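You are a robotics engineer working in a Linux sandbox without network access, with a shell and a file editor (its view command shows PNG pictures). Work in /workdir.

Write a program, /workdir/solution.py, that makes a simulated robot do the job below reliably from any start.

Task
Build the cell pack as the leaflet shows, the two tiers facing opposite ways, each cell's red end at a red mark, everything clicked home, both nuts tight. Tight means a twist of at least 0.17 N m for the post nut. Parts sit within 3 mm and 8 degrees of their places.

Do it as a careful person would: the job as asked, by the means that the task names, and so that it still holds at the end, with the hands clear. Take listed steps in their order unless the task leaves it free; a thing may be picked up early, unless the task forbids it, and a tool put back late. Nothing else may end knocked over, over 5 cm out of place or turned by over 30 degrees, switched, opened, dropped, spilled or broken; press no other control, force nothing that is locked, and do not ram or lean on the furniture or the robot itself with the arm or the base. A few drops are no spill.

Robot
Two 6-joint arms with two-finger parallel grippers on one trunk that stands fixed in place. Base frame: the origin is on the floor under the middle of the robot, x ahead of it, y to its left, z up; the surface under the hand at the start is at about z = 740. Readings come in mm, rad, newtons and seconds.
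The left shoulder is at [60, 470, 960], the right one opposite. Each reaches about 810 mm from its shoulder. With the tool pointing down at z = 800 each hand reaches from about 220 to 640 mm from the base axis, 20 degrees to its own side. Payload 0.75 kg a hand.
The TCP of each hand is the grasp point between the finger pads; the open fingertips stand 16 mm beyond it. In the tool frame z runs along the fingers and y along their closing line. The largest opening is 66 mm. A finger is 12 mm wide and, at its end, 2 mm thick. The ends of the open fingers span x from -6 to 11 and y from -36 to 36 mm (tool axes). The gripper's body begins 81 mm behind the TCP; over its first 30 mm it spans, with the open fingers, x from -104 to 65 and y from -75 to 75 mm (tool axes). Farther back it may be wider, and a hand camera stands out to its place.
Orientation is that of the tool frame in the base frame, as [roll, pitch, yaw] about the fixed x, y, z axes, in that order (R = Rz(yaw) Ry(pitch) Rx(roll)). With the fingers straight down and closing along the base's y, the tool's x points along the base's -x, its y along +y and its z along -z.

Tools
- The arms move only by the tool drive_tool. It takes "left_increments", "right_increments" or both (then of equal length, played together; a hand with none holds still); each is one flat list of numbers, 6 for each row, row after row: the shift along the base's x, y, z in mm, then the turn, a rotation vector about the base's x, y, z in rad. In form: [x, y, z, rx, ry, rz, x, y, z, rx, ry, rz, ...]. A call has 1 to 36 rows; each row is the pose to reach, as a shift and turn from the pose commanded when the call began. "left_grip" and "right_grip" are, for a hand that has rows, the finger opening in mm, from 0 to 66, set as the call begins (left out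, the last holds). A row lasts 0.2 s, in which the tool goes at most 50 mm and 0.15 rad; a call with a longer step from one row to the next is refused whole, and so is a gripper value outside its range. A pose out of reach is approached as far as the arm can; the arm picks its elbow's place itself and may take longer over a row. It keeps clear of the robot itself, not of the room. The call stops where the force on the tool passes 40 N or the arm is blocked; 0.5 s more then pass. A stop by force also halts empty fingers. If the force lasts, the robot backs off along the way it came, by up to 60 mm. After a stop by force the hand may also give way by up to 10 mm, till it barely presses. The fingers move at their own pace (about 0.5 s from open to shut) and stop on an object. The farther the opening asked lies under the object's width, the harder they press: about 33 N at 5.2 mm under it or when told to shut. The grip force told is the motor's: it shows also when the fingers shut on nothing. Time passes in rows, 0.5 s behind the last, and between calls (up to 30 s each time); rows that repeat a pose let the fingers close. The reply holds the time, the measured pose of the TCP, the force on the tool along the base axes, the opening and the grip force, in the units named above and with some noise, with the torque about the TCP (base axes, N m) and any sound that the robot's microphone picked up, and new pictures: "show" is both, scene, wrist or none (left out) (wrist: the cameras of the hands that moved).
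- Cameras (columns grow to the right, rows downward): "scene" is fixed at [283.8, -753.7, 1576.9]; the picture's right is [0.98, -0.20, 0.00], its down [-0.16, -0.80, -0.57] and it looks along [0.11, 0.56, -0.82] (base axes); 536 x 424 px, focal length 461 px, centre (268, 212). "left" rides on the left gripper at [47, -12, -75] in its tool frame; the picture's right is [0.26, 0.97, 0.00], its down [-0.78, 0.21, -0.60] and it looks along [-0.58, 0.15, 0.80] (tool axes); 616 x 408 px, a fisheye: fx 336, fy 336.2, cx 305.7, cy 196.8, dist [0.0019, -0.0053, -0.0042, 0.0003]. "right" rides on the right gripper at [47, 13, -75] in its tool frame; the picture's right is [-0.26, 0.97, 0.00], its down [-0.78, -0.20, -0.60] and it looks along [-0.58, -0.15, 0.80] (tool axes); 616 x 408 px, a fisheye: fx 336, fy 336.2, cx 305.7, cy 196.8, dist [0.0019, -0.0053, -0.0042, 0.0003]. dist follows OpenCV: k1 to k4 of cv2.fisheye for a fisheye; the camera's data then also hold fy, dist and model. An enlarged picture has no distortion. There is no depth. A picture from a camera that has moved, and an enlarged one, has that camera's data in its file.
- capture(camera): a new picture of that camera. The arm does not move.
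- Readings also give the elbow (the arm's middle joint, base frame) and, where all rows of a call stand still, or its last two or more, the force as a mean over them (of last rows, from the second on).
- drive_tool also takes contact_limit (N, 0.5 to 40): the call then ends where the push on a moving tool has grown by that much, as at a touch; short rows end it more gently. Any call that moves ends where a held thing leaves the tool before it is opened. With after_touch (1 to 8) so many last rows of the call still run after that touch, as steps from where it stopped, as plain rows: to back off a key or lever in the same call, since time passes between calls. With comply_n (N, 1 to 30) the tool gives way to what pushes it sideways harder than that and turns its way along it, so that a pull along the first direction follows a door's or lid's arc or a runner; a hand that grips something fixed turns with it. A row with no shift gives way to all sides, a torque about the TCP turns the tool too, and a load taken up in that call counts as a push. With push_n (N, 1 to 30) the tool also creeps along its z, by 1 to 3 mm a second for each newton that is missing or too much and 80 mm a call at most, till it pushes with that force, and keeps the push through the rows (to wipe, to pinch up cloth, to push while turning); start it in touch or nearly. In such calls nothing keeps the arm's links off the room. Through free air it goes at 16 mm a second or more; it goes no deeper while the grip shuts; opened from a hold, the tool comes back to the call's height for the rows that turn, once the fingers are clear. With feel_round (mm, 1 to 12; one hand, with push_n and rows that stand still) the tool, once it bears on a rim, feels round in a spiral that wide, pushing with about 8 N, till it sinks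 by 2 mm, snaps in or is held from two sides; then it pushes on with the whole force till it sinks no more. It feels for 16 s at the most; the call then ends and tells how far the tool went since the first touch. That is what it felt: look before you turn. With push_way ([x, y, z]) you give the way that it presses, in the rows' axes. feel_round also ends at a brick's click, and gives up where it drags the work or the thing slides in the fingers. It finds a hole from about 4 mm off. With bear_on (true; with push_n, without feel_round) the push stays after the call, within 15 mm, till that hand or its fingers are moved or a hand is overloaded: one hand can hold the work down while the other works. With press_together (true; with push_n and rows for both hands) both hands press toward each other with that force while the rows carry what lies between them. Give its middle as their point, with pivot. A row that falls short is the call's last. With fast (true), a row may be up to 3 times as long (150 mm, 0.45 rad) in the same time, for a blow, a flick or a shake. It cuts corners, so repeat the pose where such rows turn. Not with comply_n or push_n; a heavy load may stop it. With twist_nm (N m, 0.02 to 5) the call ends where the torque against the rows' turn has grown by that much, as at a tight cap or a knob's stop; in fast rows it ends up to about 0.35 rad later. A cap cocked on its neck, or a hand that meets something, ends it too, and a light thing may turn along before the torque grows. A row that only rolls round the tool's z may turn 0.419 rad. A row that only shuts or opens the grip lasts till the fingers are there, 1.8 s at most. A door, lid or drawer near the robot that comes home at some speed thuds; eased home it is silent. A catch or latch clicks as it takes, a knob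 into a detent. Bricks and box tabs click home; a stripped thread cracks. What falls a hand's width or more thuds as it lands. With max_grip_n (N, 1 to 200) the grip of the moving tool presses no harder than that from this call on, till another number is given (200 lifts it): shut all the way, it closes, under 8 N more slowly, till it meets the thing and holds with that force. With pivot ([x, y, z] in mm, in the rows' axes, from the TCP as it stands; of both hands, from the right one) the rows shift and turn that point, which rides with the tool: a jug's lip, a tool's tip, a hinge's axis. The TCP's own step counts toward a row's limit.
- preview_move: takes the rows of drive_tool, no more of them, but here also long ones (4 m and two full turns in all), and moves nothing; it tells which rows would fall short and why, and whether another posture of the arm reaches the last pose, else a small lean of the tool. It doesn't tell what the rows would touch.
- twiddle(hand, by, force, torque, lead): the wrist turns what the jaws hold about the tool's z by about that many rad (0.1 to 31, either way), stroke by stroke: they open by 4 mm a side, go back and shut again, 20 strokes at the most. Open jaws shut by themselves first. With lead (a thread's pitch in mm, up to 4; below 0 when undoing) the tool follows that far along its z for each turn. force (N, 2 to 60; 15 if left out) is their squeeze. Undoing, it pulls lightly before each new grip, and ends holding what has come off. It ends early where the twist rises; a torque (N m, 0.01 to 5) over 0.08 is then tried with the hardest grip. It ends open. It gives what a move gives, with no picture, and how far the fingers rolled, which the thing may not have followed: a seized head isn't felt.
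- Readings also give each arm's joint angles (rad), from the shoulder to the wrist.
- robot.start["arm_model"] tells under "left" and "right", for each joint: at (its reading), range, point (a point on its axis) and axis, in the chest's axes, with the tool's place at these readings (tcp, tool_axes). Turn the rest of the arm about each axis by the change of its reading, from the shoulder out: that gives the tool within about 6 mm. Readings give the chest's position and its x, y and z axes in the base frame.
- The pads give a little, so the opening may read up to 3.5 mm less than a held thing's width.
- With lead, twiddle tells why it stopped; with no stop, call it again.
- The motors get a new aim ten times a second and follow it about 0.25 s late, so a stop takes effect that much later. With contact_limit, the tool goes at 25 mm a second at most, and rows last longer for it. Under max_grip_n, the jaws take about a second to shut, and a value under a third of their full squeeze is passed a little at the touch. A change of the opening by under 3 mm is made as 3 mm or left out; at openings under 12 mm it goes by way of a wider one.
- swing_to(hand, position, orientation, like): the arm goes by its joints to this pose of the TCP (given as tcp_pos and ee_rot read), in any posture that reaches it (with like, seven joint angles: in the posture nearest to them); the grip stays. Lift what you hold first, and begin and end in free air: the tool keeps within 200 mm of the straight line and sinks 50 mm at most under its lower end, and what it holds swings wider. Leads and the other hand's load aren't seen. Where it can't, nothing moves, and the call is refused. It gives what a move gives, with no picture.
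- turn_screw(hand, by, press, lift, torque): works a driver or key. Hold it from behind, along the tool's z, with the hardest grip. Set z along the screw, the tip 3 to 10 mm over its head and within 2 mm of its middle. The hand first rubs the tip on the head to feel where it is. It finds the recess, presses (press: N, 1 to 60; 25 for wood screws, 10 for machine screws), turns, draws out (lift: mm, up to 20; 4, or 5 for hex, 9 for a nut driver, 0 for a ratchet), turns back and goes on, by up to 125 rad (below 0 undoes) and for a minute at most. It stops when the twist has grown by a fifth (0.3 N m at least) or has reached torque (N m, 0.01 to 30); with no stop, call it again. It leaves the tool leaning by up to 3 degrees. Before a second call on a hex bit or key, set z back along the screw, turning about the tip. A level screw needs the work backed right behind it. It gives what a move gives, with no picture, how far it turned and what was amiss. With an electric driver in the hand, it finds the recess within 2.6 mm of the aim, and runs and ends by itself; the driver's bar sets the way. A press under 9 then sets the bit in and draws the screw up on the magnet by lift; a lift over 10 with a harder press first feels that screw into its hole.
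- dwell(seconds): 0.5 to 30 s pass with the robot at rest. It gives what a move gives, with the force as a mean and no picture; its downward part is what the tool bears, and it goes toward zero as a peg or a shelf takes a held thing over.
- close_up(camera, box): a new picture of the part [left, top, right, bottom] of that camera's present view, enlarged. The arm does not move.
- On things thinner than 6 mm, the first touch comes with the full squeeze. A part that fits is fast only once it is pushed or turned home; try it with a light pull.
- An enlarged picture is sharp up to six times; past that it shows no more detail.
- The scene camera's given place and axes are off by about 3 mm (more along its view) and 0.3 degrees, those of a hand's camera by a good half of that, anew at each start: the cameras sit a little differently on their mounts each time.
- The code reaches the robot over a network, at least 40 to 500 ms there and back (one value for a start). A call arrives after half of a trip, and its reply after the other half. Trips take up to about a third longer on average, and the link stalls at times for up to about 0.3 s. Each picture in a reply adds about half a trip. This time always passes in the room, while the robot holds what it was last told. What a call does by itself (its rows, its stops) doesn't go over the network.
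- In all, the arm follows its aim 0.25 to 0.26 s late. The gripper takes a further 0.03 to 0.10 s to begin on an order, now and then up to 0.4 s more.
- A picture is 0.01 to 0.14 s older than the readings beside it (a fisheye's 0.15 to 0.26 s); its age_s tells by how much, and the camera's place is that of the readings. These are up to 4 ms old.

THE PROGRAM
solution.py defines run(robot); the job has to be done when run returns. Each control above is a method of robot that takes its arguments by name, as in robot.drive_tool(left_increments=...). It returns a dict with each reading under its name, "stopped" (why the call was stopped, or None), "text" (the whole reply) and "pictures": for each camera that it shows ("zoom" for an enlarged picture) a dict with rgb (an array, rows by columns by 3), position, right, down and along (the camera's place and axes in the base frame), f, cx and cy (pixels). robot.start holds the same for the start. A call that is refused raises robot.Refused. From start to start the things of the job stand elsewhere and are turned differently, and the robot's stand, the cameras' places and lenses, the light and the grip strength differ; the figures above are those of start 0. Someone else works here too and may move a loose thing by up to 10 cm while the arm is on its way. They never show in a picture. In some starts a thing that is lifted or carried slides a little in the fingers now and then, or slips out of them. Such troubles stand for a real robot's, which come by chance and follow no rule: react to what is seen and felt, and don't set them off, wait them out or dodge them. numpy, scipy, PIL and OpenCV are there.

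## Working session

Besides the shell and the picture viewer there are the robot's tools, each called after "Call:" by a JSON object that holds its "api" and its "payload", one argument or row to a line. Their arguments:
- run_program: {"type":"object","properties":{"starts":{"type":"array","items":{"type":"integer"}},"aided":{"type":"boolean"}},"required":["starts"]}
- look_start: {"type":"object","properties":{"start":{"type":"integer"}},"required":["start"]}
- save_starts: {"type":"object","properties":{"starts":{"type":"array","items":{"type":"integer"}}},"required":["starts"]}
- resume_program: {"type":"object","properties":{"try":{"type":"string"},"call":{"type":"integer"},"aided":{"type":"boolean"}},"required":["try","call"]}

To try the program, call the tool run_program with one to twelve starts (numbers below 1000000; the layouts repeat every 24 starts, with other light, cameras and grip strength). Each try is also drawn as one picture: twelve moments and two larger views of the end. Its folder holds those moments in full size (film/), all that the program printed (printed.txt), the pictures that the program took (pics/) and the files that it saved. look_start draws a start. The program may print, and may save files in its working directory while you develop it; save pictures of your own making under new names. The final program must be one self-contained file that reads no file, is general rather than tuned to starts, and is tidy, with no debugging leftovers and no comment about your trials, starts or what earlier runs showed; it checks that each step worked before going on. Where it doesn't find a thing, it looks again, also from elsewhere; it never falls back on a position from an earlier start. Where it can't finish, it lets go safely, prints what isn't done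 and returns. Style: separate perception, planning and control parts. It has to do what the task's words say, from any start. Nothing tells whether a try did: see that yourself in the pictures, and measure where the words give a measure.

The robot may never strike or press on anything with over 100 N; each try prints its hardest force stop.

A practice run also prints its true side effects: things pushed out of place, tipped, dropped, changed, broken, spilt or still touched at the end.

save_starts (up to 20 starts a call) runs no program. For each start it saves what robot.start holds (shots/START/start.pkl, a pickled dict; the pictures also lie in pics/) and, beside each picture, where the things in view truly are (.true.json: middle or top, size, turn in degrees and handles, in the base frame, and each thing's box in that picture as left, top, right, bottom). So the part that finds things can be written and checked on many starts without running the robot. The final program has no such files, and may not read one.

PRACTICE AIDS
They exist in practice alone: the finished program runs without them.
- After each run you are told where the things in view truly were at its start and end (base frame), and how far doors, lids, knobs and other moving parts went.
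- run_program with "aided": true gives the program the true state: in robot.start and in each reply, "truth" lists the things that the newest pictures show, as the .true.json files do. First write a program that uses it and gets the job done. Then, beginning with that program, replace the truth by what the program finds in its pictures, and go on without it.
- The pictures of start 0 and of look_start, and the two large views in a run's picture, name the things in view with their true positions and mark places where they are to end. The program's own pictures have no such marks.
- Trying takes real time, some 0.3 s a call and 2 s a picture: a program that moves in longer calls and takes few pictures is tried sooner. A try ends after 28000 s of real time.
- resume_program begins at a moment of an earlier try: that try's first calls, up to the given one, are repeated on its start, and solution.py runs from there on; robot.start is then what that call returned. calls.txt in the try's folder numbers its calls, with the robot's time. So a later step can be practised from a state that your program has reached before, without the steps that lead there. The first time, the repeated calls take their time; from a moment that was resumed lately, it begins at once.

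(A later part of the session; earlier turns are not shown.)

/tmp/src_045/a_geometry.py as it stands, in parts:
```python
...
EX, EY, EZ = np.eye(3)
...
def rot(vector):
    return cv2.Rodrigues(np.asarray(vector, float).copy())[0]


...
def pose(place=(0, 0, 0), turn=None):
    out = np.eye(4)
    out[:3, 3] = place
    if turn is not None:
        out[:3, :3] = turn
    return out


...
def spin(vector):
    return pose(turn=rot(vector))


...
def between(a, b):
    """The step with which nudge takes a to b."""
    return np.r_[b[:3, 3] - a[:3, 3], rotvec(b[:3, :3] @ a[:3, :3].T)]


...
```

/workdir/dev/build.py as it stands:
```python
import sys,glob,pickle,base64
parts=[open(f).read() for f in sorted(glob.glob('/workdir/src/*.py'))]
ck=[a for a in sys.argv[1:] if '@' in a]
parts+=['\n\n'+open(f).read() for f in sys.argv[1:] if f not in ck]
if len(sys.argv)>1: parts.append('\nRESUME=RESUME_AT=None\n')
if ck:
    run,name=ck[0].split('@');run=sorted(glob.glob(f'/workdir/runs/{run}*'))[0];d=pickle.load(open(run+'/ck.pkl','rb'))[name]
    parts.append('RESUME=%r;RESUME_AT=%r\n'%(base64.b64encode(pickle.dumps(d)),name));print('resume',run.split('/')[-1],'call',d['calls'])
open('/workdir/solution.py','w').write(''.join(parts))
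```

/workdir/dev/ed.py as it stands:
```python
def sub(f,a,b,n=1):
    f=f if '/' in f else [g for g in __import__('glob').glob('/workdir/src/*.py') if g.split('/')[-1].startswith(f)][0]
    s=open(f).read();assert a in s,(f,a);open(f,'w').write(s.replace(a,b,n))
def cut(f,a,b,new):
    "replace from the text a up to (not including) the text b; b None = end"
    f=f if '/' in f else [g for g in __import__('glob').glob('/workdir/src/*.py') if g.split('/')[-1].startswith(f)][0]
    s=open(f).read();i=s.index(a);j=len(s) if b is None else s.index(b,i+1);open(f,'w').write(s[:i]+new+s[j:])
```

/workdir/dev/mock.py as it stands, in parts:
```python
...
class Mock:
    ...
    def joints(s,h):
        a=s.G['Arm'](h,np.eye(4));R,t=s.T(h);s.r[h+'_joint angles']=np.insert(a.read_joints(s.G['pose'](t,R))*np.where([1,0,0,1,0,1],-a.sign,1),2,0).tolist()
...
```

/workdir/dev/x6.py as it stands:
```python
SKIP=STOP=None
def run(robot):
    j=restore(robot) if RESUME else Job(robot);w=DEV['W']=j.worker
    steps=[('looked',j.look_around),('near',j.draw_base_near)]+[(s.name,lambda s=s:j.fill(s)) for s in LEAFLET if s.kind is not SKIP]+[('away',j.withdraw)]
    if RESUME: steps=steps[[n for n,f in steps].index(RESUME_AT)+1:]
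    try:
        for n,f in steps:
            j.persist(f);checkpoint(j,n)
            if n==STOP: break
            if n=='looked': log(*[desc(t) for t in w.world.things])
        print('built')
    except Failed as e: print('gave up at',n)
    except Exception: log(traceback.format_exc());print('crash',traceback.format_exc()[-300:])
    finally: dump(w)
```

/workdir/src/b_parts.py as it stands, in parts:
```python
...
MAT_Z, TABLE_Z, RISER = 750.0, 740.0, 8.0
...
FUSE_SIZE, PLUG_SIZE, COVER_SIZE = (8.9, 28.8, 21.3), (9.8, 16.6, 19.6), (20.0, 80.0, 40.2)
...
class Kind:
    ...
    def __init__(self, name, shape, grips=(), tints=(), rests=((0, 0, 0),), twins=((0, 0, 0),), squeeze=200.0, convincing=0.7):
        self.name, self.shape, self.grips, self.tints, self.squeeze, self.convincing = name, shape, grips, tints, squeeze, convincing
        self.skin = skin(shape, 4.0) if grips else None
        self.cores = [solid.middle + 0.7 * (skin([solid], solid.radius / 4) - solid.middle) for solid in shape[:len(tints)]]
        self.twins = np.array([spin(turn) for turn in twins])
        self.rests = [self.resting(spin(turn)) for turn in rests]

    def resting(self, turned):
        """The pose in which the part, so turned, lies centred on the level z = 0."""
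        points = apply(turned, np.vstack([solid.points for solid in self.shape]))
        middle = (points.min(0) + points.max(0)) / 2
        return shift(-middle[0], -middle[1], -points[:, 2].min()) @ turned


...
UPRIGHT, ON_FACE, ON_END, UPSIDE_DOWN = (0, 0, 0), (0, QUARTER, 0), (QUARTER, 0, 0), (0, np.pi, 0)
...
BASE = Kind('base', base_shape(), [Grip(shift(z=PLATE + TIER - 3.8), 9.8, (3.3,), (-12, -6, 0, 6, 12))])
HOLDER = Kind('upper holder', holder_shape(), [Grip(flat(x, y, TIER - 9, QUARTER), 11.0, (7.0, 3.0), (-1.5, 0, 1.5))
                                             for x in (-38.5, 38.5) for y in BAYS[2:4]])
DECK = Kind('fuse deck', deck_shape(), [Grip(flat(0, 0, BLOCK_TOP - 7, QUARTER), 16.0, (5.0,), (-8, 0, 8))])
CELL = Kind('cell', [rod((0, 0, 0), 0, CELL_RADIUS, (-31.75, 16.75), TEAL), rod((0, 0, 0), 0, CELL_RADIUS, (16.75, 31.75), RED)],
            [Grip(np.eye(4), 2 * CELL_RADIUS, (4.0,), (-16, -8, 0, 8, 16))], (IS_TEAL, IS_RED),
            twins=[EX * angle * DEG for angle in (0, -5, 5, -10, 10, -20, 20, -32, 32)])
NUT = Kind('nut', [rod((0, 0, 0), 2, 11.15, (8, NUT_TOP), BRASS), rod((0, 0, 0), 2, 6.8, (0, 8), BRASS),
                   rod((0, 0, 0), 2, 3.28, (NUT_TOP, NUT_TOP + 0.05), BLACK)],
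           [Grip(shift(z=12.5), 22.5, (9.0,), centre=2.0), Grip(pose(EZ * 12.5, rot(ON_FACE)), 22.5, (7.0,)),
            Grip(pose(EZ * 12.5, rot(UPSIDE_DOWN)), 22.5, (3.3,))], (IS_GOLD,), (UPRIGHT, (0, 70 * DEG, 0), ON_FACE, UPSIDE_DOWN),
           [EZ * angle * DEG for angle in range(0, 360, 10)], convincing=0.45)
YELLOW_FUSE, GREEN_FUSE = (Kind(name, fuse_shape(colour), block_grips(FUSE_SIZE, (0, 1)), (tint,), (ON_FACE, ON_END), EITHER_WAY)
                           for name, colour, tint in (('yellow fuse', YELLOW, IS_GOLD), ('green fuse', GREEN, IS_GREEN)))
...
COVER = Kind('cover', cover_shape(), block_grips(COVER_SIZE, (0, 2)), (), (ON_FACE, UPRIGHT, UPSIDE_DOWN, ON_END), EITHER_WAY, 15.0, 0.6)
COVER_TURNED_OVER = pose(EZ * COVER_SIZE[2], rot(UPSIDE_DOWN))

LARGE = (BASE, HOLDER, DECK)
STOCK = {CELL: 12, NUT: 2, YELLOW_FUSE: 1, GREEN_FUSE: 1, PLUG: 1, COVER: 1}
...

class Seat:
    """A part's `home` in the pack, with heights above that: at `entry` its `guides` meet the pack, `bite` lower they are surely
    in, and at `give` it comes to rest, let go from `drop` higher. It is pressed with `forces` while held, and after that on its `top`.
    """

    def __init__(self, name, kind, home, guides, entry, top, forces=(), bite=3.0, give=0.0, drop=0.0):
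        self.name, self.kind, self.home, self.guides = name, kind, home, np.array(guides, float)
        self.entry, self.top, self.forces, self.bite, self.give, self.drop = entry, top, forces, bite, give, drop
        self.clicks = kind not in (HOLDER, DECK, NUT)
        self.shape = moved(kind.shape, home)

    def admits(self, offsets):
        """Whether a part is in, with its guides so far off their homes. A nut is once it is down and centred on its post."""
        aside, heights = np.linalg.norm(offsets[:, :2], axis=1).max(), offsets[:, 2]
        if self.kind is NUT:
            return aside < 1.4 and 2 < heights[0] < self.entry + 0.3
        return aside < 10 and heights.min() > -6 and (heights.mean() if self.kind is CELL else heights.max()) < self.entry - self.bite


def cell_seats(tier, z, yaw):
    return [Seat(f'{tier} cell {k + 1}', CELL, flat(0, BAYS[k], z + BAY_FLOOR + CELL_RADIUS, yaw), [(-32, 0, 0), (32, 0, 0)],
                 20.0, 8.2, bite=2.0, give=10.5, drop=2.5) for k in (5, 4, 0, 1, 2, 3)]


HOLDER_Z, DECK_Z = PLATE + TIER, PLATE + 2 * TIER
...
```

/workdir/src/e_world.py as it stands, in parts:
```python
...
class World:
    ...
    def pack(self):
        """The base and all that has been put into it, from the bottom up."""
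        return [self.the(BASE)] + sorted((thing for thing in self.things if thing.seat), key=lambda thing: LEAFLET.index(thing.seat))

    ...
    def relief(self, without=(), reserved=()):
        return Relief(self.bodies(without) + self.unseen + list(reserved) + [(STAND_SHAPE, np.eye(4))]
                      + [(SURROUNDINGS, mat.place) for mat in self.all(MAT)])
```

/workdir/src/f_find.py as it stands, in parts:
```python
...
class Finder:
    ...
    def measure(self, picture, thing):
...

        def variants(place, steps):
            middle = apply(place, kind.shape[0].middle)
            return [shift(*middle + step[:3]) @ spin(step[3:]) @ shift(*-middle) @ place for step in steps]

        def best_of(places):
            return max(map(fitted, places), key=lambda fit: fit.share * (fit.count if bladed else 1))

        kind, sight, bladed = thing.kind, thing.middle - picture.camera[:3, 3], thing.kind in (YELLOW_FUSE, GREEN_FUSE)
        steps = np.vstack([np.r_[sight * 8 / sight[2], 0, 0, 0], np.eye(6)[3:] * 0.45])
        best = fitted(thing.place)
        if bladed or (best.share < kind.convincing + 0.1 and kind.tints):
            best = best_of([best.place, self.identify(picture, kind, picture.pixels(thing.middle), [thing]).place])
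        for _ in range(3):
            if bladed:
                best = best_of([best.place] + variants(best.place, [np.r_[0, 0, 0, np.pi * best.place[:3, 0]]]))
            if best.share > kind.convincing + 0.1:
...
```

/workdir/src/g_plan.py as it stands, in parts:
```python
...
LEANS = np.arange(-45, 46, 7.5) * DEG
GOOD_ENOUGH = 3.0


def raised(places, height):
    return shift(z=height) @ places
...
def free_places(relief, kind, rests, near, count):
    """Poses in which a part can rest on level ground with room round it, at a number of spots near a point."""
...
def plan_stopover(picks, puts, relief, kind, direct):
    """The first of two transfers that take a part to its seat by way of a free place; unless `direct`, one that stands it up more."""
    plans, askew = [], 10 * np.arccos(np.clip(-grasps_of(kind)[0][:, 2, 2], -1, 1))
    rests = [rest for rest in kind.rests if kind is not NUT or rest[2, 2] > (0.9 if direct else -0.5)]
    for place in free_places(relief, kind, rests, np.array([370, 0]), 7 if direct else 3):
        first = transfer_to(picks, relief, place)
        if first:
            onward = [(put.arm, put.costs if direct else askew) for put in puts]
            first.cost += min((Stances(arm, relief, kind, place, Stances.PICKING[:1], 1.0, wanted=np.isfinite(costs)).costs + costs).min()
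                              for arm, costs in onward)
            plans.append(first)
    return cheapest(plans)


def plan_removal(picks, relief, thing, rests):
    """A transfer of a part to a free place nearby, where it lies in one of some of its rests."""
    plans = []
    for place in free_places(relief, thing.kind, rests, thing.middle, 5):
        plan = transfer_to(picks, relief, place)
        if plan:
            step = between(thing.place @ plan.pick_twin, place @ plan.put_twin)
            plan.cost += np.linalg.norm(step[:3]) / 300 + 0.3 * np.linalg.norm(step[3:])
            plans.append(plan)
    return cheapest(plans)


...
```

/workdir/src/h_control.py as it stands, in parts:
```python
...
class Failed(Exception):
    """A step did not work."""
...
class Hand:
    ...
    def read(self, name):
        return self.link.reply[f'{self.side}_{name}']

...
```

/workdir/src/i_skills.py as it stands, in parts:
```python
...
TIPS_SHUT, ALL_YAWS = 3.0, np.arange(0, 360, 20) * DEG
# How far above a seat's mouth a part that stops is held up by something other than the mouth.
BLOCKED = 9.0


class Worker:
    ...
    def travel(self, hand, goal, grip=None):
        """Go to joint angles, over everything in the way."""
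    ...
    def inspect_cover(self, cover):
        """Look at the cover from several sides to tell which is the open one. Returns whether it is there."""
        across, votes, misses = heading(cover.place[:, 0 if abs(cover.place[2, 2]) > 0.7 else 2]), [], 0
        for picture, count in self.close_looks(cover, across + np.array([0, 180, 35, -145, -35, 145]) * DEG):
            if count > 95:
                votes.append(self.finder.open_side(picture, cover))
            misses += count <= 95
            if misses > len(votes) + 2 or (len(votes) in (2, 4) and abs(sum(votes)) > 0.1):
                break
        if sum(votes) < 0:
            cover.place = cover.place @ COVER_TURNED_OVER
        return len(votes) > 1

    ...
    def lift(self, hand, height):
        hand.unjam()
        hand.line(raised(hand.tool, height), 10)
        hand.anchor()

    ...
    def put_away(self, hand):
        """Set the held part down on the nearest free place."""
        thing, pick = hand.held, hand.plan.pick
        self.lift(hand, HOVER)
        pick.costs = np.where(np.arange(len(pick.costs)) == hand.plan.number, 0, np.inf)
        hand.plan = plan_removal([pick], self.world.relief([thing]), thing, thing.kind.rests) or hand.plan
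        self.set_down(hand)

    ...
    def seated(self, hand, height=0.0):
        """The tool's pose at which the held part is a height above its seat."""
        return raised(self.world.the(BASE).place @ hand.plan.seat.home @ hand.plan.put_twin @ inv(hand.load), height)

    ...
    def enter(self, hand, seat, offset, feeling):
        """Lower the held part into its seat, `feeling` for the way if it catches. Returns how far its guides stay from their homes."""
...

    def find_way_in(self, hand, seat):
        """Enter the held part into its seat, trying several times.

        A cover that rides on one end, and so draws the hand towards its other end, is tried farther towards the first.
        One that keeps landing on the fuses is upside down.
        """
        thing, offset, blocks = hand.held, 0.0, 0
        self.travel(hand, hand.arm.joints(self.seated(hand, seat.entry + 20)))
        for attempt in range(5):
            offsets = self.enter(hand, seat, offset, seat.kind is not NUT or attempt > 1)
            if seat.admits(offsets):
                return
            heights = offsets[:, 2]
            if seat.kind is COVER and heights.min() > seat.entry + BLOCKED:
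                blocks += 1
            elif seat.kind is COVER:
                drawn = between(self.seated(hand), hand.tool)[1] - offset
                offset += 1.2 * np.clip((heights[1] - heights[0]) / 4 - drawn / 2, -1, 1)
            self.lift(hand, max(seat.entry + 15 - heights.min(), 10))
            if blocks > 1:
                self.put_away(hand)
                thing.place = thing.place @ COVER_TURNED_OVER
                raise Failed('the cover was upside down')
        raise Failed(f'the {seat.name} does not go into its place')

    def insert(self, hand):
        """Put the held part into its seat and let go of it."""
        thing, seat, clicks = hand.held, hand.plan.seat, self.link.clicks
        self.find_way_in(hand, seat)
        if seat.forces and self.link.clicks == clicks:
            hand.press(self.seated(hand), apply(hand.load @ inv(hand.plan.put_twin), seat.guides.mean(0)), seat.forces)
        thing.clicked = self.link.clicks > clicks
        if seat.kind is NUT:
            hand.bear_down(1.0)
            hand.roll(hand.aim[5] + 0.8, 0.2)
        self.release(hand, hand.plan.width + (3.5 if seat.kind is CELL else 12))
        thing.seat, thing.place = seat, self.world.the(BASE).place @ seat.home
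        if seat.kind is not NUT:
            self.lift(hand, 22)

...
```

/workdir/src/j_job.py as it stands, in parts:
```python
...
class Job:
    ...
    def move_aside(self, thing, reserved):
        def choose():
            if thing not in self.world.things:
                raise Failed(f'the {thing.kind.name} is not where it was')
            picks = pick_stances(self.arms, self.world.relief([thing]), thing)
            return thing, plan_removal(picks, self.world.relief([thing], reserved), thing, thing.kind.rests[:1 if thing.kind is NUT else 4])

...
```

View /workdir/v/a.png

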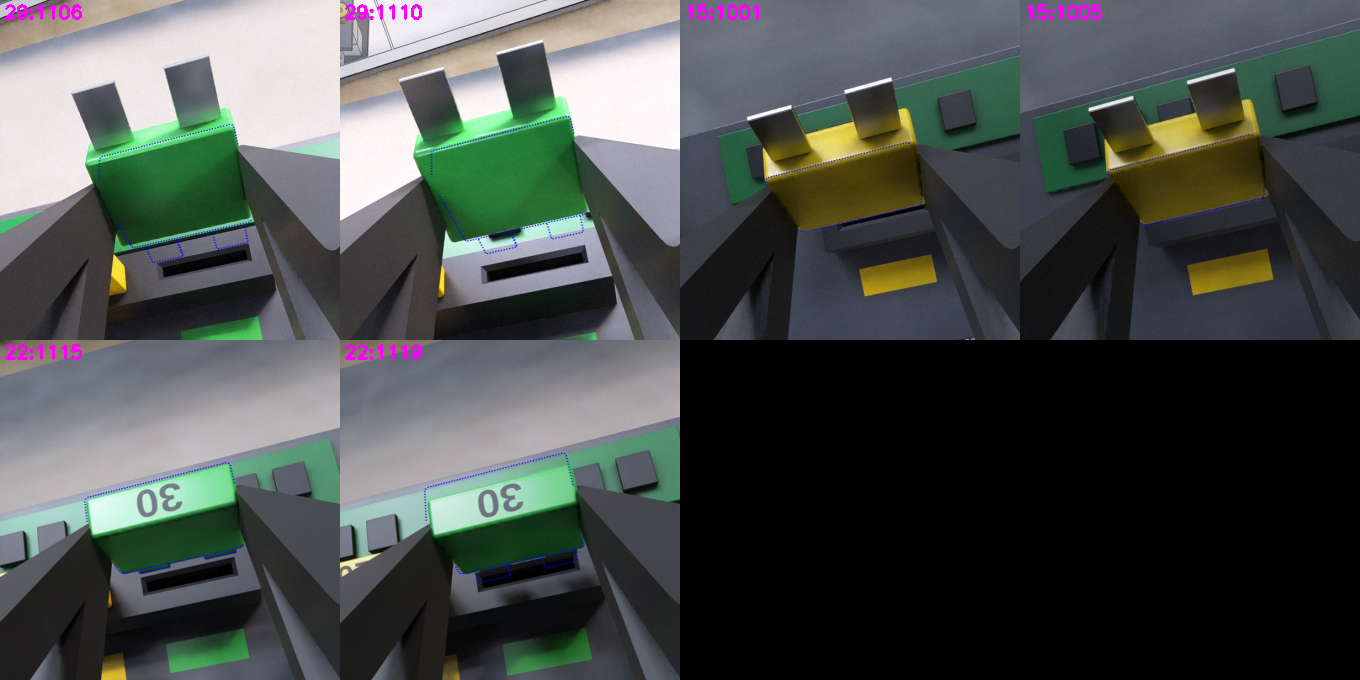

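```bash
cd /workdir; cat > /tmp/e.py <<'EOF'
exec(open('/workdir/dev/ed.py').read())
sub('b',"COVER_TURNED_OVER = pose(EZ * COVER_SIZE[2], rot(UPSIDE_DOWN))\n\nLARGE = (BASE, HOLDER, DECK)","\nLARGE, FUSES = (BASE, HOLDER, DECK), (YELLOW_FUSE, GREEN_FUSE)")
sub('b',"        self.rests = [self.resting(spin(turn)) for turn in rests]\n","        self.rests = [self.resting(spin(turn)) for turn in rests]\n        self.overturned = pose(EZ * shape[0].points[:, 2].max(), rot(UPSIDE_DOWN))\n")
sub('b',"(heights.mean() if self.kind is CELL else heights.max()) < self.entry - self.bite\n",'''(heights.mean() if self.kind is CELL else heights.max()) < self.entry - self.bite

    def overturned(self, heights):
        """Whether a part that has stopped at these heights without a click is upside down: a cover then lands on the fuses,
        and a fuse on the block, without meeting its contacts.
        """
        return heights.min() > self.entry + BLOCKED if self.kind is COVER else self.kind in FUSES and heights.max() < 2.8
''')
sub('i',"# How far above a seat's mouth a part that stops is held up by something other than the mouth.\nBLOCKED = 9.0\n","")
sub('b',"\n\nclass Seat:","# A part that stops this far above its seat's mouth is held up by something else.\nBLOCKED = 9.0\n\n\nclass Seat:")
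sub('f',"thing.kind in (YELLOW_FUSE, GREEN_FUSE)","thing.kind in FUSES")
sub('i',"cover.place @ COVER_TURNED_OVER","cover.place @ COVER.overturned")
cut('i',"    def find_way_in(","    def insert(",'''    def find_way_in(self, hand, seat):
        """Enter the held part into its seat, trying several times; one that proves to be upside down is put away.

        A cover that rides on one end, and so draws the hand towards its other end, is tried farther towards the first.
        """
        thing, offset, doubts, clicks = hand.held, 0.0, 0, self.link.clicks
        self.travel(hand, hand.arm.joints(self.seated(hand, seat.entry + 20)))
        for attempt in range(5):
            offsets = self.enter(hand, seat, offset, seat.kind is not NUT or attempt > 1)
            heights = offsets[:, 2]
            if seat.overturned(heights) and self.link.clicks == clicks:
                doubts += 1
            elif seat.admits(offsets):
                return
            elif seat.kind is COVER:
                drawn = between(self.seated(hand), hand.tool)[1] - offset
                offset += 1.2 * np.clip((heights[1] - heights[0]) / 4 - drawn / 2, -1, 1)
            self.lift(hand, max(seat.entry + 15 - heights.min(), 10))
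            if doubts > 1:
                self.put_away(hand)
                thing.place = thing.place @ thing.kind.overturned
                raise Failed(f'the {thing.kind.name} was upside down')
        raise Failed(f'the {seat.name} does not go into its place')

''')
sub('i','"""Set the held part down on the nearest free place."""','"""Set the held part down on a free place in front of the pack."""')
sub('i',"        hand.plan = plan_removal([pick], self.world.relief([thing]), thing, thing.kind.rests) or hand.plan\n","        near = FRONT + EY * hand.arm.sign * 100\n        hand.plan = plan_removal([pick], self.world.relief([thing]), thing, thing.kind.rests, near) or hand.plan\n")
sub('g','''def plan_removal(picks, relief, thing, rests):
    """A transfer of a part to a free place nearby, where it lies in one of some of its rests."""''','''def plan_removal(picks, relief, thing, rests, near):
    """A transfer of a part to a free place near a point, where it lies in one of some of its rests."""''')
sub('g',"free_places(relief, thing.kind, rests, thing.middle, 5)","free_places(relief, thing.kind, rests, near, 5)")
sub('g',"np.array([370, 0]), 7 if","FRONT, 7 if")
sub('g',"GOOD_ENOUGH = 3.0\n","GOOD_ENOUGH = 3.0\n# The point before the pack round which parts are set down on their way.\nFRONT = np.array([370, 0, MAT_Z])\n")
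sub('j',"""            return thing, plan_removal(picks, self.world.relief([thing], reserved), thing, thing.kind.rests[:1 if thing.kind is NUT else 4])""","""            rests = thing.kind.rests[:1] if thing.kind is NUT else thing.kind.rests
            return thing, plan_removal(picks, self.world.relief([thing], reserved), thing, rests, thing.middle)""")
EOF
python3 /tmp/e.py; grep -n "BLOCKED = " -B3 -A3 src/b_parts.py; python3 dev/build.py; python3 dev/mock.py 2>&1 | tail -3; python3 dev/build.py dev/hooks.py dev/x6.py
```

```text
168-# The robot's own stand, which it keeps its hands clear of.
169-STAND_SHAPE = [box((100, 180), (-600, 600), (700, 850), DARK), box((100, 158), (-600, 600), (700, 950), DARK)]
170-# A part that stops this far above its seat's mouth is held up by something else.
171:BLOCKED = 9.0
172-
173-
174-class Seat:
Trouble: the fuse deck is not to be seen.
Not done: lower cell 6, lower cell 5, lower cell 1, lower cell 2, lower cell 3, lower cell 4, upper holder, upper cell 6, upper cell 5, upper cell 1, upper cell 2, upper cell 3, upper cell 4, fuse deck, left nut, right nut, yellow fuse, green fuse, cover, plug
mock ok 53 95.30000000000001
```

Call:
{"api": "run_program", "payload": {
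  "starts": [53,55,61,64,48,56,58,62,63,67,51,52]
}}

```text
start 53: the program ran to its end; ended at 2145 s after 1199 calls; force stops 0; side effects: none; picture: runs/047_start53/film.png
truly, at the start (base frame, mm): pack base middle [528.0, -57.0, 782.0], turned -89.0 degrees; upper cell holder middle [526.0, 213.0, 761.0], turned 91.0 degrees; fuse deck middle [536.0, -327.0, 767.0], turned -89.0 degrees; lithium cell middle [378.0, 115.0, 759.0], turned -89.0 degrees; lithium cell middle [452.0, 124.0, 759.0], turned 172.0 degrees; lithium cell middle [377.0, 191.0, 759.0], turned 91.0 degrees; lithium cell middle [376.0, 229.0, 759.0], turned -89.0 degrees; lithium cell middle [389.0, 398.0, 749.0], turned 90.0 degrees; lithium cell middle [375.0, 305.0, 759.0], turned 91.0 degrees; lithium cell middle [326.0, -215.0, 759.0], turned -123.0 degrees; lithium cell middle [385.0, -272.0, 759.0], turned -89.0 degrees; lithium cell middle [309.0, -331.0, 755.0], turned -119.0 degrees; lithium cell middle [261.0, -362.0, 749.0], turned -35.0 degrees; lithium cell middle [387.0, -386.0, 759.0], turned 91.0 degrees; lithium cell middle [459.0, -416.0, 759.0], turned 157.0 degrees; post nut middle [352.0, -112.0, 758.0], turned -77.0 degrees
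truly, at the end (base frame, mm): pack base middle [437.0, -47.0, 782.0], turned -89.0 degrees; upper cell holder middle [439.0, -47.0, 791.0], turned 91.0 degrees; fuse deck middle [440.0, -48.0, 812.0], turned -89.0 degrees; post nut middle [438.0, 52.0, 816.0], turned 109.0 degrees; post nut middle [442.0, -146.0, 816.0], turned 166.0 degrees; yellow blade fuse middle [440.0, -29.0, 827.0], turned 92.0 degrees; green blade fuse middle [440.0, -67.0, 827.0], turned 91.0 degrees; fuse hood middle [440.0, -48.0, 828.0], turned -89.0 degrees; arming link middle [413.0, -104.0, 825.0], turned 91.0 degrees; purple t-shirt middle [604.0, -641.0, 786.0], its own corners (two of the hem, then the upper outer ends) [[702.0, -683.0, 742.0], [670.0, -665.0, 741.0], [701.0, -601.0, 771.0], [700.0, -615.0, 744.0]], the middle of its top edge [545.0, -619.0, 819.0], 12% lying open
built

start 55: the program ran to its end; ended at 2411 s after 1365 calls; force stops 0; side effects: none; picture: runs/047_start55/film.png
truly, at the start (base frame, mm): pack base middle [562.0, -100.0, 782.0], turned -90.0 degrees; upper cell holder middle [565.0, 170.0, 761.0], turned 90.0 degrees; fuse deck middle [565.0, -370.0, 767.0], turned -90.0 degrees; lithium cell middle [335.0, 58.0, 755.0], turned 102.0 degrees; lithium cell middle [433.0, 134.0, 760.0], turned 69.0 degrees; lithium cell middle [334.0, 143.0, 755.0], turned 95.0 degrees; lithium cell middle [415.0, 189.0, 759.0], turned -90.0 degrees; lithium cell middle [415.0, 227.0, 759.0], turned 90.0 degrees; lithium cell middle [452.0, 292.0, 759.0], turned -171.0 degrees; lithium cell middle [415.0, -275.0, 759.0], turned 90.0 degrees; lithium cell middle [415.0, -313.0, 759.0], turned -90.0 degrees; lithium cell middle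 [333.0, -309.0, 755.0], turned 74.0 degrees; lithium cell middle [330.0, -397.0, 749.0], turned 176.0 degrees; lithium cell middle [425.0, -435.0, 759.0], turned 173.0 degrees; lithium cell middle [405.0, -590.0, 749.0], turned -116.0 degrees; post nut middle [449.0, -120.0, 758.0], turned 130.0 degrees
truly, at the end (base frame, mm): pack base middle [495.0, 7.0, 782.0], turned -91.0 degrees; upper cell holder middle [497.0, 6.0, 791.0], turned 89.0 degrees; fuse deck middle [499.0, 7.0, 812.0], turned -91.0 degrees; post nut middle [500.0, 106.0, 816.0], turned 158.0 degrees; post nut middle [497.0, -92.0, 816.0], turned -45.0 degrees; yellow blade fuse middle [499.0, 27.0, 827.0], turned 89.0 degrees; green blade fuse middle [499.0, -12.0, 827.0], turned 90.0 degrees; fuse hood middle [499.0, 7.0, 828.0], turned 89.0 degrees; arming link middle [470.0, -48.0, 825.0], turned 89.0 degrees; purple t-shirt middle [654.0, -691.0, 786.0], its own corners (two of the hem, then the upper outer ends) [[752.0, -734.0, 742.0], [720.0, -715.0, 741.0], [750.0, -652.0, 771.0], [750.0, -665.0, 744.0]], the middle of its top edge [595.0, -670.0, 819.0], 12% lying open
Trouble: the cell slipped out of the fingers.
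Trouble: the cell slipped out of the fingers.
built

start 61: the program ran to its end; ended at 2454 s after 1436 calls; force stops 1, the hardest at 40 N; side effects: none; picture: runs/047_start61/film.png
truly, at the start (base frame, mm): pack base middle [576.0, -111.0, 782.0], turned -90.0 degrees; upper cell holder middle [578.0, 159.0, 761.0], turned 90.0 degrees; fuse deck middle [580.0, -381.0, 767.0], turned -90.0 degrees; lithium cell middle [333.0, 74.0, 749.0], turned -15.0 degrees; lithium cell middle [445.0, 65.0, 760.0], turned -103.0 degrees; lithium cell middle [428.0, 139.0, 759.0], turned 90.0 degrees; lithium cell middle [402.0, 177.0, 759.0], turned -89.0 degrees; lithium cell middle [428.0, 215.0, 759.0], turned 90.0 degrees; lithium cell middle [384.0, 397.0, 749.0], turned 117.0 degrees; lithium cell middle [430.0, -287.0, 759.0], turned 90.0 degrees; lithium cell middle [447.0, -325.0, 759.0], turned -86.0 degrees; lithium cell middle [430.0, -363.0, 759.0], turned -90.0 degrees; lithium cell middle [335.0, -356.0, 749.0], turned 3.0 degrees; lithium cell middle [329.0, -448.0, 749.0], turned -60.0 degrees; lithium cell middle [490.0, -431.0, 759.0], turned 6.0 degrees; post nut middle [335.0, -193.0, 748.0], turned 132.0 degrees
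truly, at the end (base frame, mm): pack base middle [509.0, 7.0, 782.0], turned -90.0 degrees; upper cell holder middle [512.0, 8.0, 791.0], turned 89.0 degrees; fuse deck middle [513.0, 8.0, 812.0], turned -91.0 degrees; post nut middle [512.0, -92.0, 816.0], turned -21.0 degrees; yellow blade fuse middle [513.0, 27.0, 827.0], turned 90.0 degrees; green blade fuse middle [513.0, -11.0, 828.0], turned -90.0 degrees; fuse hood middle [513.0, 8.0, 828.0], turned 89.0 degrees; arming link middle [484.0, -48.0, 825.0], turned 90.0 degrees; purple t-shirt middle [654.0, -691.0, 786.0], its own corners (two of the hem, then the upper outer ends) [[752.0, -734.0, 742.0], [720.0, -715.0, 741.0], [750.0, -652.0, 771.0], [750.0, -665.0, 744.0]], the middle of its top edge [595.0, -670.0, 819.0], 12% lying open
Trouble: the plug is not where it was.
Trouble: the cell slipped out of the fingers.
Trouble: no hand can get at the green fuse.
built

start 64: the program ran to its end; ended at 2189 s after 1285 calls; force stops 1, the hardest at 40 N; side effects: none; picture: runs/047_start64/film.png
truly, at the start (base frame, mm): pack base middle [579.0, -161.0, 782.0], turned -91.0 degrees; upper cell holder middle [585.0, 109.0, 761.0], turned 89.0 degrees; fuse deck middle [579.0, -431.0, 767.0], turned -91.0 degrees; lithium cell middle [434.0, 16.0, 759.0], turned -91.0 degrees; lithium cell middle [434.0, 54.0, 759.0], turned -91.0 degrees; lithium cell middle [435.0, 92.0, 759.0], turned 89.0 degrees; lithium cell middle [358.0, 174.0, 749.0], turned -168.0 degrees; lithium cell middle [497.0, 234.0, 759.0], turned -43.0 degrees; lithium cell middle [366.0, 257.0, 749.0], turned 90.0 degrees; lithium cell middle [430.0, -334.0, 759.0], turned 89.0 degrees; lithium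 cell middle [429.0, -372.0, 759.0], turned -91.0 degrees; lithium cell middle [429.0, -410.0, 759.0], turned -91.0 degrees; lithium cell middle [429.0, -448.0, 759.0], turned -91.0 degrees; lithium cell middle [502.0, -513.0, 759.0], turned -165.0 degrees; lithium cell middle [335.0, -518.0, 749.0], turned -10.0 degrees; post nut middle [336.0, -211.0, 748.0], turned 45.0 degrees
truly, at the end (base frame, mm): pack base middle [515.0, -2.0, 782.0], turned -91.0 degrees; upper cell holder middle [519.0, -1.0, 791.0], turned 89.0 degrees; fuse deck middle [519.0, -1.0, 812.0], turned -91.0 degrees; post nut middle [520.0, 97.0, 816.0], turned 112.0 degrees; post nut middle [516.0, -101.0, 816.0], turned -99.0 degrees; yellow blade fuse middle [519.0, 18.0, 827.0], turned 89.0 degrees; green blade fuse middle [519.0, -20.0, 828.0], turned 89.0 degrees; fuse hood middle [519.0, -1.0, 828.0], turned 89.0 degrees; arming link middle [490.0, -56.0, 825.0], turned 88.0 degrees
Trouble: the cell slipped out of the fingers.
Trouble: the cell slipped out of the fingers.
built

start 48: the program ran to its end; ended at 2203 s after 1322 calls; force stops 1, the hardest at 40 N; side effects: none; picture: runs/047_start48/film.png
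truly, at the start (base frame, mm): pack base middle [520.0, -122.0, 782.0], turned -91.0 degrees; upper cell holder middle [527.0, 148.0, 761.0], turned 89.0 degrees; fuse deck middle [519.0, -392.0, 767.0], turned -91.0 degrees; lithium cell middle [333.0, 23.0, 759.0], turned 10.0 degrees; lithium cell middle [442.0, 91.0, 759.0], turned 15.0 degrees; lithium cell middle [377.0, 132.0, 759.0], turned 89.0 degrees; lithium cell middle [266.0, 127.0, 749.0], turned 0.0 degrees; lithium cell middle [334.0, 272.0, 759.0], turned 149.0 degrees; lithium cell middle [427.0, 278.0, 759.0], turned -144.0 degrees; lithium cell middle [308.0, -295.0, 759.0], turned -87.0 degrees; lithium cell middle [370.0, -332.0, 759.0], turned -91.0 degrees; lithium cell middle [255.0, -393.0, 749.0], turned 32.0 degrees; lithium cell middle [369.0, -408.0, 759.0], turned -91.0 degrees; lithium cell middle [441.0, -463.0, 759.0], turned 166.0 degrees; lithium cell middle [291.0, -506.0, 749.0], turned 177.0 degrees; post nut middle [401.0, -210.0, 758.0], turned 174.0 degrees
truly, at the end (base frame, mm): pack base middle [467.0, -7.0, 782.0], turned -95.0 degrees; upper cell holder middle [469.0, -8.0, 791.0], turned 85.0 degrees; fuse deck middle [469.0, -8.0, 812.0], turned -95.0 degrees; post nut middle [479.0, 91.0, 816.0], turned 136.0 degrees; post nut middle [461.0, -106.0, 816.0], turned -16.0 degrees; yellow blade fuse middle [471.0, 11.0, 827.0], turned 85.0 degrees; green blade fuse middle [467.0, -27.0, 827.0], turned 85.0 degrees; fuse hood middle [384.0, -14.0, 760.0], turned 80.0 degrees; arming link middle [349.0, -182.0, 755.0], turned -90.0 degrees; cell pack board middle [478.0, -121.0, 751.0], turned -91.0 degrees; cell pack leaflet middle [784.0, -122.0, 873.0],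 turned -87.0 degrees
Trouble: the right nut does not go into its place.
Trouble: no hand can get at the cover.
Trouble: no hand can get at the cover.
Trouble: no hand can get at the cover.
Trouble: no hand can get at the cover.
Trouble: no hand can get at the cover.
Trouble: no hand can get at the cover.
gave up at cover

start 56: the program ran to its end; ended at 2288 s after 1162 calls; force stops 1, the hardest at 40 N; side effects: none; picture: runs/047_start56/film.png
truly, at the start (base frame, mm): pack base middle [531.0, -44.0, 782.0], turned -90.0 degrees; upper cell holder middle [535.0, 226.0, 761.0], turned 90.0 degrees; fuse deck middle [534.0, -314.0, 767.0], turned -90.0 degrees; lithium cell middle [384.0, 131.0, 759.0], turned -90.0 degrees; lithium cell middle [359.0, 169.0, 759.0], turned -93.0 degrees; lithium cell middle [385.0, 207.0, 759.0], turned 90.0 degrees; lithium cell middle [454.0, 287.0, 759.0], turned -3.0 degrees; lithium cell middle [385.0, 283.0, 759.0], turned 90.0 degrees; lithium cell middle [289.0, 337.0, 749.0], turned 135.0 degrees; lithium cell middle [384.0, -219.0, 759.0], turned 90.0 degrees; lithium cell middle [384.0, -257.0, 759.0], turned -90.0 degrees; lithium cell middle [296.0, -322.0, 754.0], turned 118.0 degrees; lithium cell middle [384.0, -333.0, 759.0], turned -90.0 degrees; lithium cell middle [460.0, -368.0, 759.0], turned -11.0 degrees; lithium cell middle [401.0, -437.0, 759.0], turned 40.0 degrees; post nut middle [400.0, -71.0, 758.0], turned 27.0 degrees
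truly, at the end (base frame, mm): pack base middle [484.0, 7.0, 782.0], turned -89.0 degrees; upper cell holder middle [486.0, 8.0, 791.0], turned 90.0 degrees; fuse deck middle [487.0, 8.0, 812.0], turned -90.0 degrees; post nut middle [486.0, 106.0, 816.0], turned -139.0 degrees; post nut middle [488.0, -92.0, 816.0], turned 178.0 degrees; yellow blade fuse middle [487.0, 27.0, 828.0], turned 90.0 degrees; green blade fuse middle [487.0, -11.0, 827.0], turned 91.0 degrees; fuse hood middle [487.0, 8.0, 828.0], turned -90.0 degrees; arming link middle [459.0, -48.0, 825.0], turned 90.0 degrees; purple t-shirt middle [604.0, -641.0, 786.0], its own corners (two of the hem, then the upper outer ends) [[702.0, -684.0, 742.0], [670.0, -665.0, 741.0], [700.0, -602.0, 771.0], [700.0, -615.0, 744.0]], the middle of its top edge [545.0, -620.0, 819.0], 12% lying open
built

start 58: the program ran to its end; ended at 2109 s after 1214 calls; force stops 0; side effects: none; picture: runs/047_start58/film.png
truly, at the start (base frame, mm): pack base middle [562.0, 50.0, 782.0], turned -90.0 degrees; upper cell holder middle [565.0, 320.0, 761.0], turned 90.0 degrees; fuse deck middle [565.0, -220.0, 767.0], turned -90.0 degrees; lithium cell middle [367.0, 181.0, 759.0], turned 174.0 degrees; lithium cell middle [424.0, 232.0, 759.0], turned -8.0 degrees; lithium cell middle [332.0, 264.0, 749.0], turned 12.0 degrees; lithium cell middle [492.0, 306.0, 759.0], turned -7.0 degrees; lithium cell middle [415.0, 377.0, 759.0], turned 90.0 degrees; lithium cell middle [467.0, 506.0, 749.0], turned -95.0 degrees; lithium cell middle [415.0, -125.0, 759.0], turned 90.0 degrees; lithium cell middle [318.0, -191.0, 749.0], turned 179.0 degrees; lithium cell middle [415.0, -201.0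, 759.0], turned -90.0 degrees; lithium cell middle [415.0, -239.0, 759.0], turned -90.0 degrees; lithium cell middle [485.0, -356.0, 758.0], turned 173.0 degrees; lithium cell middle [415.0, -315.0, 759.0], turned -90.0 degrees; post nut middle [374.0, -16.0, 758.0], turned -21.0 degrees
truly, at the end (base frame, mm): pack base middle [454.0, 23.0, 782.0], turned -90.0 degrees; upper cell holder middle [457.0, 23.0, 791.0], turned 90.0 degrees; fuse deck middle [457.0, 23.0, 812.0], turned -90.0 degrees; post nut middle [458.0, 122.0, 816.0], turned -96.0 degrees; post nut middle [457.0, -76.0, 816.0], turned 107.0 degrees; yellow blade fuse middle [457.0, 42.0, 827.0], turned 90.0 degrees; green blade fuse middle [457.0, 4.0, 827.0], turned 89.0 degrees; fuse hood middle [457.0, 23.0, 828.0], turned -90.0 degrees; arming link middle [429.0, -33.0, 825.0], turned 90.0 degrees; purple t-shirt middle [654.0, -541.0, 786.0], its own corners (two of the hem, then the upper outer ends) [[752.0, -584.0, 742.0], [720.0, -565.0, 741.0], [750.0, -502.0, 771.0], [750.0, -515.0, 744.0]], the middle of its top edge [595.0, -520.0, 819.0], 12% lying open
built

start 62: the program ran to its end; ended at 1982 s after 1209 calls; force stops 0; side effects: none; picture: runs/047_start62/film.png
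truly, at the start (base frame, mm): pack base middle [530.0, 34.0, 782.0], turned -90.0 degrees; upper cell holder middle [534.0, 304.0, 761.0], turned 90.0 degrees; fuse deck middle [533.0, -236.0, 767.0], turned -90.0 degrees; lithium cell middle [382.0, 162.0, 759.0], turned -139.0 degrees; lithium cell middle [445.0, 200.0, 759.0], turned -179.0 degrees; lithium cell middle [384.0, 286.0, 759.0], turned 90.0 degrees; lithium cell middle [384.0, 324.0, 759.0], turned -90.0 degrees; lithium cell middle [386.0, 419.0, 759.0], turned -4.0 degrees; lithium cell middle [453.0, 392.0, 759.0], turned -18.0 degrees; lithium cell middle [383.0, -140.0, 759.0], turned 90.0 degrees; lithium cell middle [383.0, -178.0, 759.0], turned -90.0 degrees; lithium cell middle [383.0, -216.0, 759.0], turned -90.0 degrees; lithium cell middle [440.0, -246.0, 759.0], turned 4.0 degrees; lithium cell middle [302.0, -269.0, 749.0], turned 168.0 degrees; lithium cell middle [446.0, -342.0, 759.0], turned 155.0 degrees; post nut middle [325.0, -8.0, 758.0], turned 45.0 degrees
truly, at the end (base frame, mm): pack base middle [480.0, 11.0, 782.0], turned -91.0 degrees; upper cell holder middle [482.0, 12.0, 791.0], turned 89.0 degrees; fuse deck middle [483.0, 10.0, 812.0], turned -91.0 degrees; post nut middle [484.0, 110.0, 816.0], turned 41.0 degrees; post nut middle [482.0, -88.0, 816.0], turned -158.0 degrees; yellow blade fuse middle [483.0, 30.0, 827.0], turned 89.0 degrees; green blade fuse middle [482.0, -8.0, 827.0], turned 89.0 degrees; fuse hood middle [483.0, 10.0, 828.0], turned 89.0 degrees; arming link middle [454.0, -45.0, 825.0], turned 89.0 degrees; purple t-shirt middle [604.0, -541.0, 786.0], its own corners (two of the hem, then the upper outer ends) [[702.0, -584.0,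 742.0], [670.0, -565.0, 741.0], [700.0, -502.0, 771.0], [700.0, -515.0, 744.0]], the middle of its top edge [545.0, -520.0, 819.0], 12% lying open
built

start 63: the program ran to its end; ended at 3600 s after 1851 calls; force stops 1, the hardest at 40 N; side effects: none; picture: runs/047_start63/film.png
truly, at the start (base frame, mm): pack base middle [569.0, -15.0, 782.0], turned -89.0 degrees; upper cell holder middle [568.0, 256.0, 761.0], turned 91.0 degrees; fuse deck middle [576.0, -284.0, 767.0], turned -89.0 degrees; lithium cell middle [420.0, 158.0, 759.0], turned -89.0 degrees; lithium cell middle [419.0, 196.0, 759.0], turned -89.0 degrees; lithium cell middle [328.0, 260.0, 749.0], turned 145.0 degrees; lithium cell middle [418.0, 272.0, 759.0], turned -89.0 degrees; lithium cell middle [418.0, 310.0, 759.0], turned 91.0 degrees; lithium cell middle [302.0, 322.0, 749.0], turned 58.0 degrees; lithium cell middle [425.0, -192.0, 759.0], turned 91.0 degrees; lithium cell middle [340.0, -250.0, 749.0], turned -3.0 degrees; lithium cell middle [426.0, -268.0, 759.0], turned -89.0 degrees; lithium cell middle [488.0, -331.0, 759.0], turned 97.0 degrees; lithium cell middle [496.0, -427.0, 756.0], turned -9.0 degrees; lithium cell middle [405.0, -382.0, 761.0], turned 106.0 degrees; post nut middle [378.0, -86.0, 758.0], turned -148.0 degrees
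truly, at the end (base frame, mm): pack base middle [463.0, 9.0, 782.0], turned -89.0 degrees; upper cell holder middle [467.0, 9.0, 791.0], turned 91.0 degrees; fuse deck middle [465.0, 10.0, 812.0], turned -89.0 degrees; post nut middle [464.0, 109.0, 816.0], turned -113.0 degrees; post nut middle [468.0, -89.0, 816.0], turned 130.0 degrees; yellow blade fuse middle [465.0, 29.0, 827.0], turned 91.0 degrees; green blade fuse middle [466.0, -9.0, 827.0], turned 92.0 degrees; fuse hood middle [465.0, 10.0, 828.0], turned 91.0 degrees; arming link middle [438.0, -46.0, 825.0], turned 91.0 degrees; purple t-shirt middle [654.0, -591.0, 786.0], its own corners (two of the hem, then the upper outer ends) [[752.0, -634.0, 742.0], [720.0, -615.0, 741.0], [750.0, -552.0, 771.0], [750.0, -565.0, 744.0]], the middle of its top edge [595.0, -570.0, 819.0], 12% lying open
Trouble: the fingers did not get hold of the green fuse.
Trouble: the green fuse is not where it was.
Trouble: the cover does not sit in its place.
Trouble: the plug does not sit in its place.
Trouble: no hand can get at the plug.
Trouble: no hand can get at the plug.
Trouble: no hand can get at the plug.
Trouble: the fingers did not get hold of the plug.
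built

start 67: the program ran to its end; ended at 2208 s after 1227 calls; force stops 0; side effects: none; picture: runs/047_start67/film.png
truly, at the start (base frame, mm): pack base middle [527.0, -32.0, 782.0], turned -89.0 degrees; upper cell holder middle [527.0, 238.0, 761.0], turned 91.0 degrees; fuse deck middle [533.0, -302.0, 767.0], turned -89.0 degrees; lithium cell middle [386.0, 102.0, 759.0], turned -179.0 degrees; lithium cell middle [454.0, 165.0, 759.0], turned 5.0 degrees; lithium cell middle [377.0, 217.0, 759.0], turned 91.0 degrees; lithium cell middle [254.0, 297.0, 749.0], turned 155.0 degrees; lithium cell middle [437.0, 251.0, 759.0], turned -176.0 degrees; lithium cell middle [376.0, 331.0, 759.0], turned 91.0 degrees; lithium cell middle [409.0, -208.0, 759.0], turned 94.0 degrees; lithium cell middle [262.0, -162.0, 749.0], turned 140.0 degrees; lithium cell middle [382.0, -285.0, 759.0], turned -89.0 degrees; lithium cell middle [270.0, -407.0, 749.0], turned 33.0 degrees; lithium cell middle [443.0, -341.0, 759.0], turned 12.0 degrees; lithium cell middle [384.0, -399.0, 759.0], turned -89.0 degrees; post nut middle [312.0, -125.0, 751.0], turned -78.0 degrees
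truly, at the end (base frame, mm): pack base middle [483.0, -10.0, 782.0], turned -89.0 degrees; upper cell holder middle [487.0, -10.0, 791.0], turned 91.0 degrees; fuse deck middle [485.0, -10.0, 812.0], turned -89.0 degrees; lithium cell middle [485.0, 64.0, 769.0], turned -90.0 degrees; post nut middle [485.0, 89.0, 816.0], turned 62.0 degrees; post nut middle [487.0, -109.0, 816.0], turned 41.0 degrees; green blade fuse middle [485.0, -30.0, 827.0], turned 91.0 degrees; fuse hood middle [485.0, -10.0, 828.0], turned 90.0 degrees; arming link middle [458.0, -67.0, 825.0], turned 91.0 degrees; purple t-shirt middle [604.0, -641.0, 786.0], its own corners (two of the hem, then the upper outer ends) [[702.0, -684.0, 742.0], [670.0, -665.0, 741.0], [700.0, -602.0, 771.0], [700.0, -615.0, 744.0]], the middle of its top edge [545.0, -620.0, 819.0], 12% lying open
Trouble: the cell slipped out of the fingers.
built

start 51: the program ran to its end; ended at 2204 s after 1176 calls; force stops 0; side effects: none; picture: runs/047_start51/film.png
truly, at the start (base frame, mm): pack base middle [524.0, 44.0, 782.0], turned -90.0 degrees; upper cell holder middle [525.0, 314.0, 761.0], turned 90.0 degrees; fuse deck middle [529.0, -226.0, 767.0], turned -90.0 degrees; lithium cell middle [376.0, 218.0, 759.0], turned -90.0 degrees; lithium cell middle [303.0, 294.0, 749.0], turned -2.0 degrees; lithium cell middle [371.0, 271.0, 759.0], turned 177.0 degrees; lithium cell middle [375.0, 332.0, 759.0], turned -90.0 degrees; lithium cell middle [320.0, 408.0, 759.0], turned 4.0 degrees; lithium cell middle [375.0, 408.0, 759.0], turned 90.0 degrees; lithium cell middle [364.0, -83.0, 759.0], turned -31.0 degrees; lithium cell middle [444.0, -189.0, 759.0], turned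 -6.0 degrees; lithium cell middle [304.0, -185.0, 749.0], turned -8.0 degrees; lithium cell middle [380.0, -246.0, 759.0], turned -90.0 degrees; lithium cell middle [380.0, -284.0, 759.0], turned 90.0 degrees; lithium cell middle [372.0, -349.0, 759.0], turned 71.0 degrees; post nut middle [281.0, 43.0, 748.0], turned -90.0 degrees
truly, at the end (base frame, mm): pack base middle [457.0, 16.0, 782.0], turned -90.0 degrees; upper cell holder middle [461.0, 15.0, 791.0], turned 90.0 degrees; fuse deck middle [460.0, 16.0, 812.0], turned -91.0 degrees; post nut middle [461.0, 115.0, 816.0], turned 121.0 degrees; post nut middle [460.0, -83.0, 816.0], turned -57.0 degrees; yellow blade fuse middle [461.0, 35.0, 827.0], turned 89.0 degrees; green blade fuse middle [460.0, -3.0, 827.0], turned 89.0 degrees; fuse hood middle [460.0, 16.0, 828.0], turned 89.0 degrees; arming link middle [431.0, -40.0, 825.0], turned 89.0 degrees; purple t-shirt middle [604.0, -541.0, 786.0], its own corners (two of the hem, then the upper outer ends) [[702.0, -584.0, 742.0], [670.0, -565.0, 741.0], [700.0, -502.0, 771.0], [700.0, -515.0, 744.0]], the middle of its top edge [545.0, -520.0, 819.0], 12% lying open
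built

start 52: the program ran to its end; ended at 1956 s after 1192 calls; force stops 0; side effects: none; picture: runs/047_start52/film.png
truly, at the start (base frame, mm): pack base middle [527.0, -54.0, 782.0], turned -91.0 degrees; upper cell holder middle [534.0, 216.0, 761.0], turned 89.0 degrees; fuse deck middle [526.0, -324.0, 767.0], turned -91.0 degrees; lithium cell middle [279.0, 172.0, 749.0], turned -160.0 degrees; lithium cell middle [304.0, 97.0, 755.0], turned -84.0 degrees; lithium cell middle [384.0, 200.0, 759.0], turned 89.0 degrees; lithium cell middle [384.0, 237.0, 759.0], turned -91.0 degrees; lithium cell middle [304.0, 312.0, 755.0], turned 87.0 degrees; lithium cell middle [393.0, 347.0, 759.0], turned -168.0 degrees; lithium cell middle [377.0, -226.0, 759.0], turned 89.0 degrees; lithium cell middle [377.0, -264.0, 759.0], turned -91.0 degrees; lithium cell middle [376.0, -302.0, 759.0], turned -91.0 degrees; lithium cell middle [282.0, -310.0, 749.0], turned 162.0 degrees; lithium cell middle [375.0, -378.0, 759.0], turned 89.0 degrees; lithium cell middle [308.0, -443.0, 758.0], turned -86.0 degrees; post nut middle [337.0, -116.0, 758.0], turned 18.0 degrees
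truly, at the end (base frame, mm): pack base middle [422.0, -38.0, 782.0], turned -90.0 degrees; upper cell holder middle [425.0, -38.0, 791.0], turned 91.0 degrees; fuse deck middle [425.0, -38.0, 812.0], turned -89.0 degrees; lithium cell middle [425.0, 36.0, 769.0], turned -89.0 degrees; post nut middle [425.0, 61.0, 816.0], turned -25.0 degrees; post nut middle [426.0, -137.0, 816.0], turned 11.0 degrees; yellow blade fuse middle [425.0, -19.0, 827.0], turned 91.0 degrees; green blade fuse middle [425.0, -57.0, 827.0], turned 90.0 degrees; fuse hood middle [425.0, -38.0, 828.0], turned 91.0 degrees; arming link middle [398.0, -94.0, 825.0], turned 91.0 degrees; purple t-shirt middle [604.0, -641.0, 786.0], its own corners (two of the hem, then the upper outer ends) [[702.0, -683.0, 742.0], [670.0, -665.0, 741.0], [701.0, -601.0, 771.0], [700.0, -615.0, 744.0]], the middle of its top edge [545.0, -619.0, 819.0], 12% lying open
built
```

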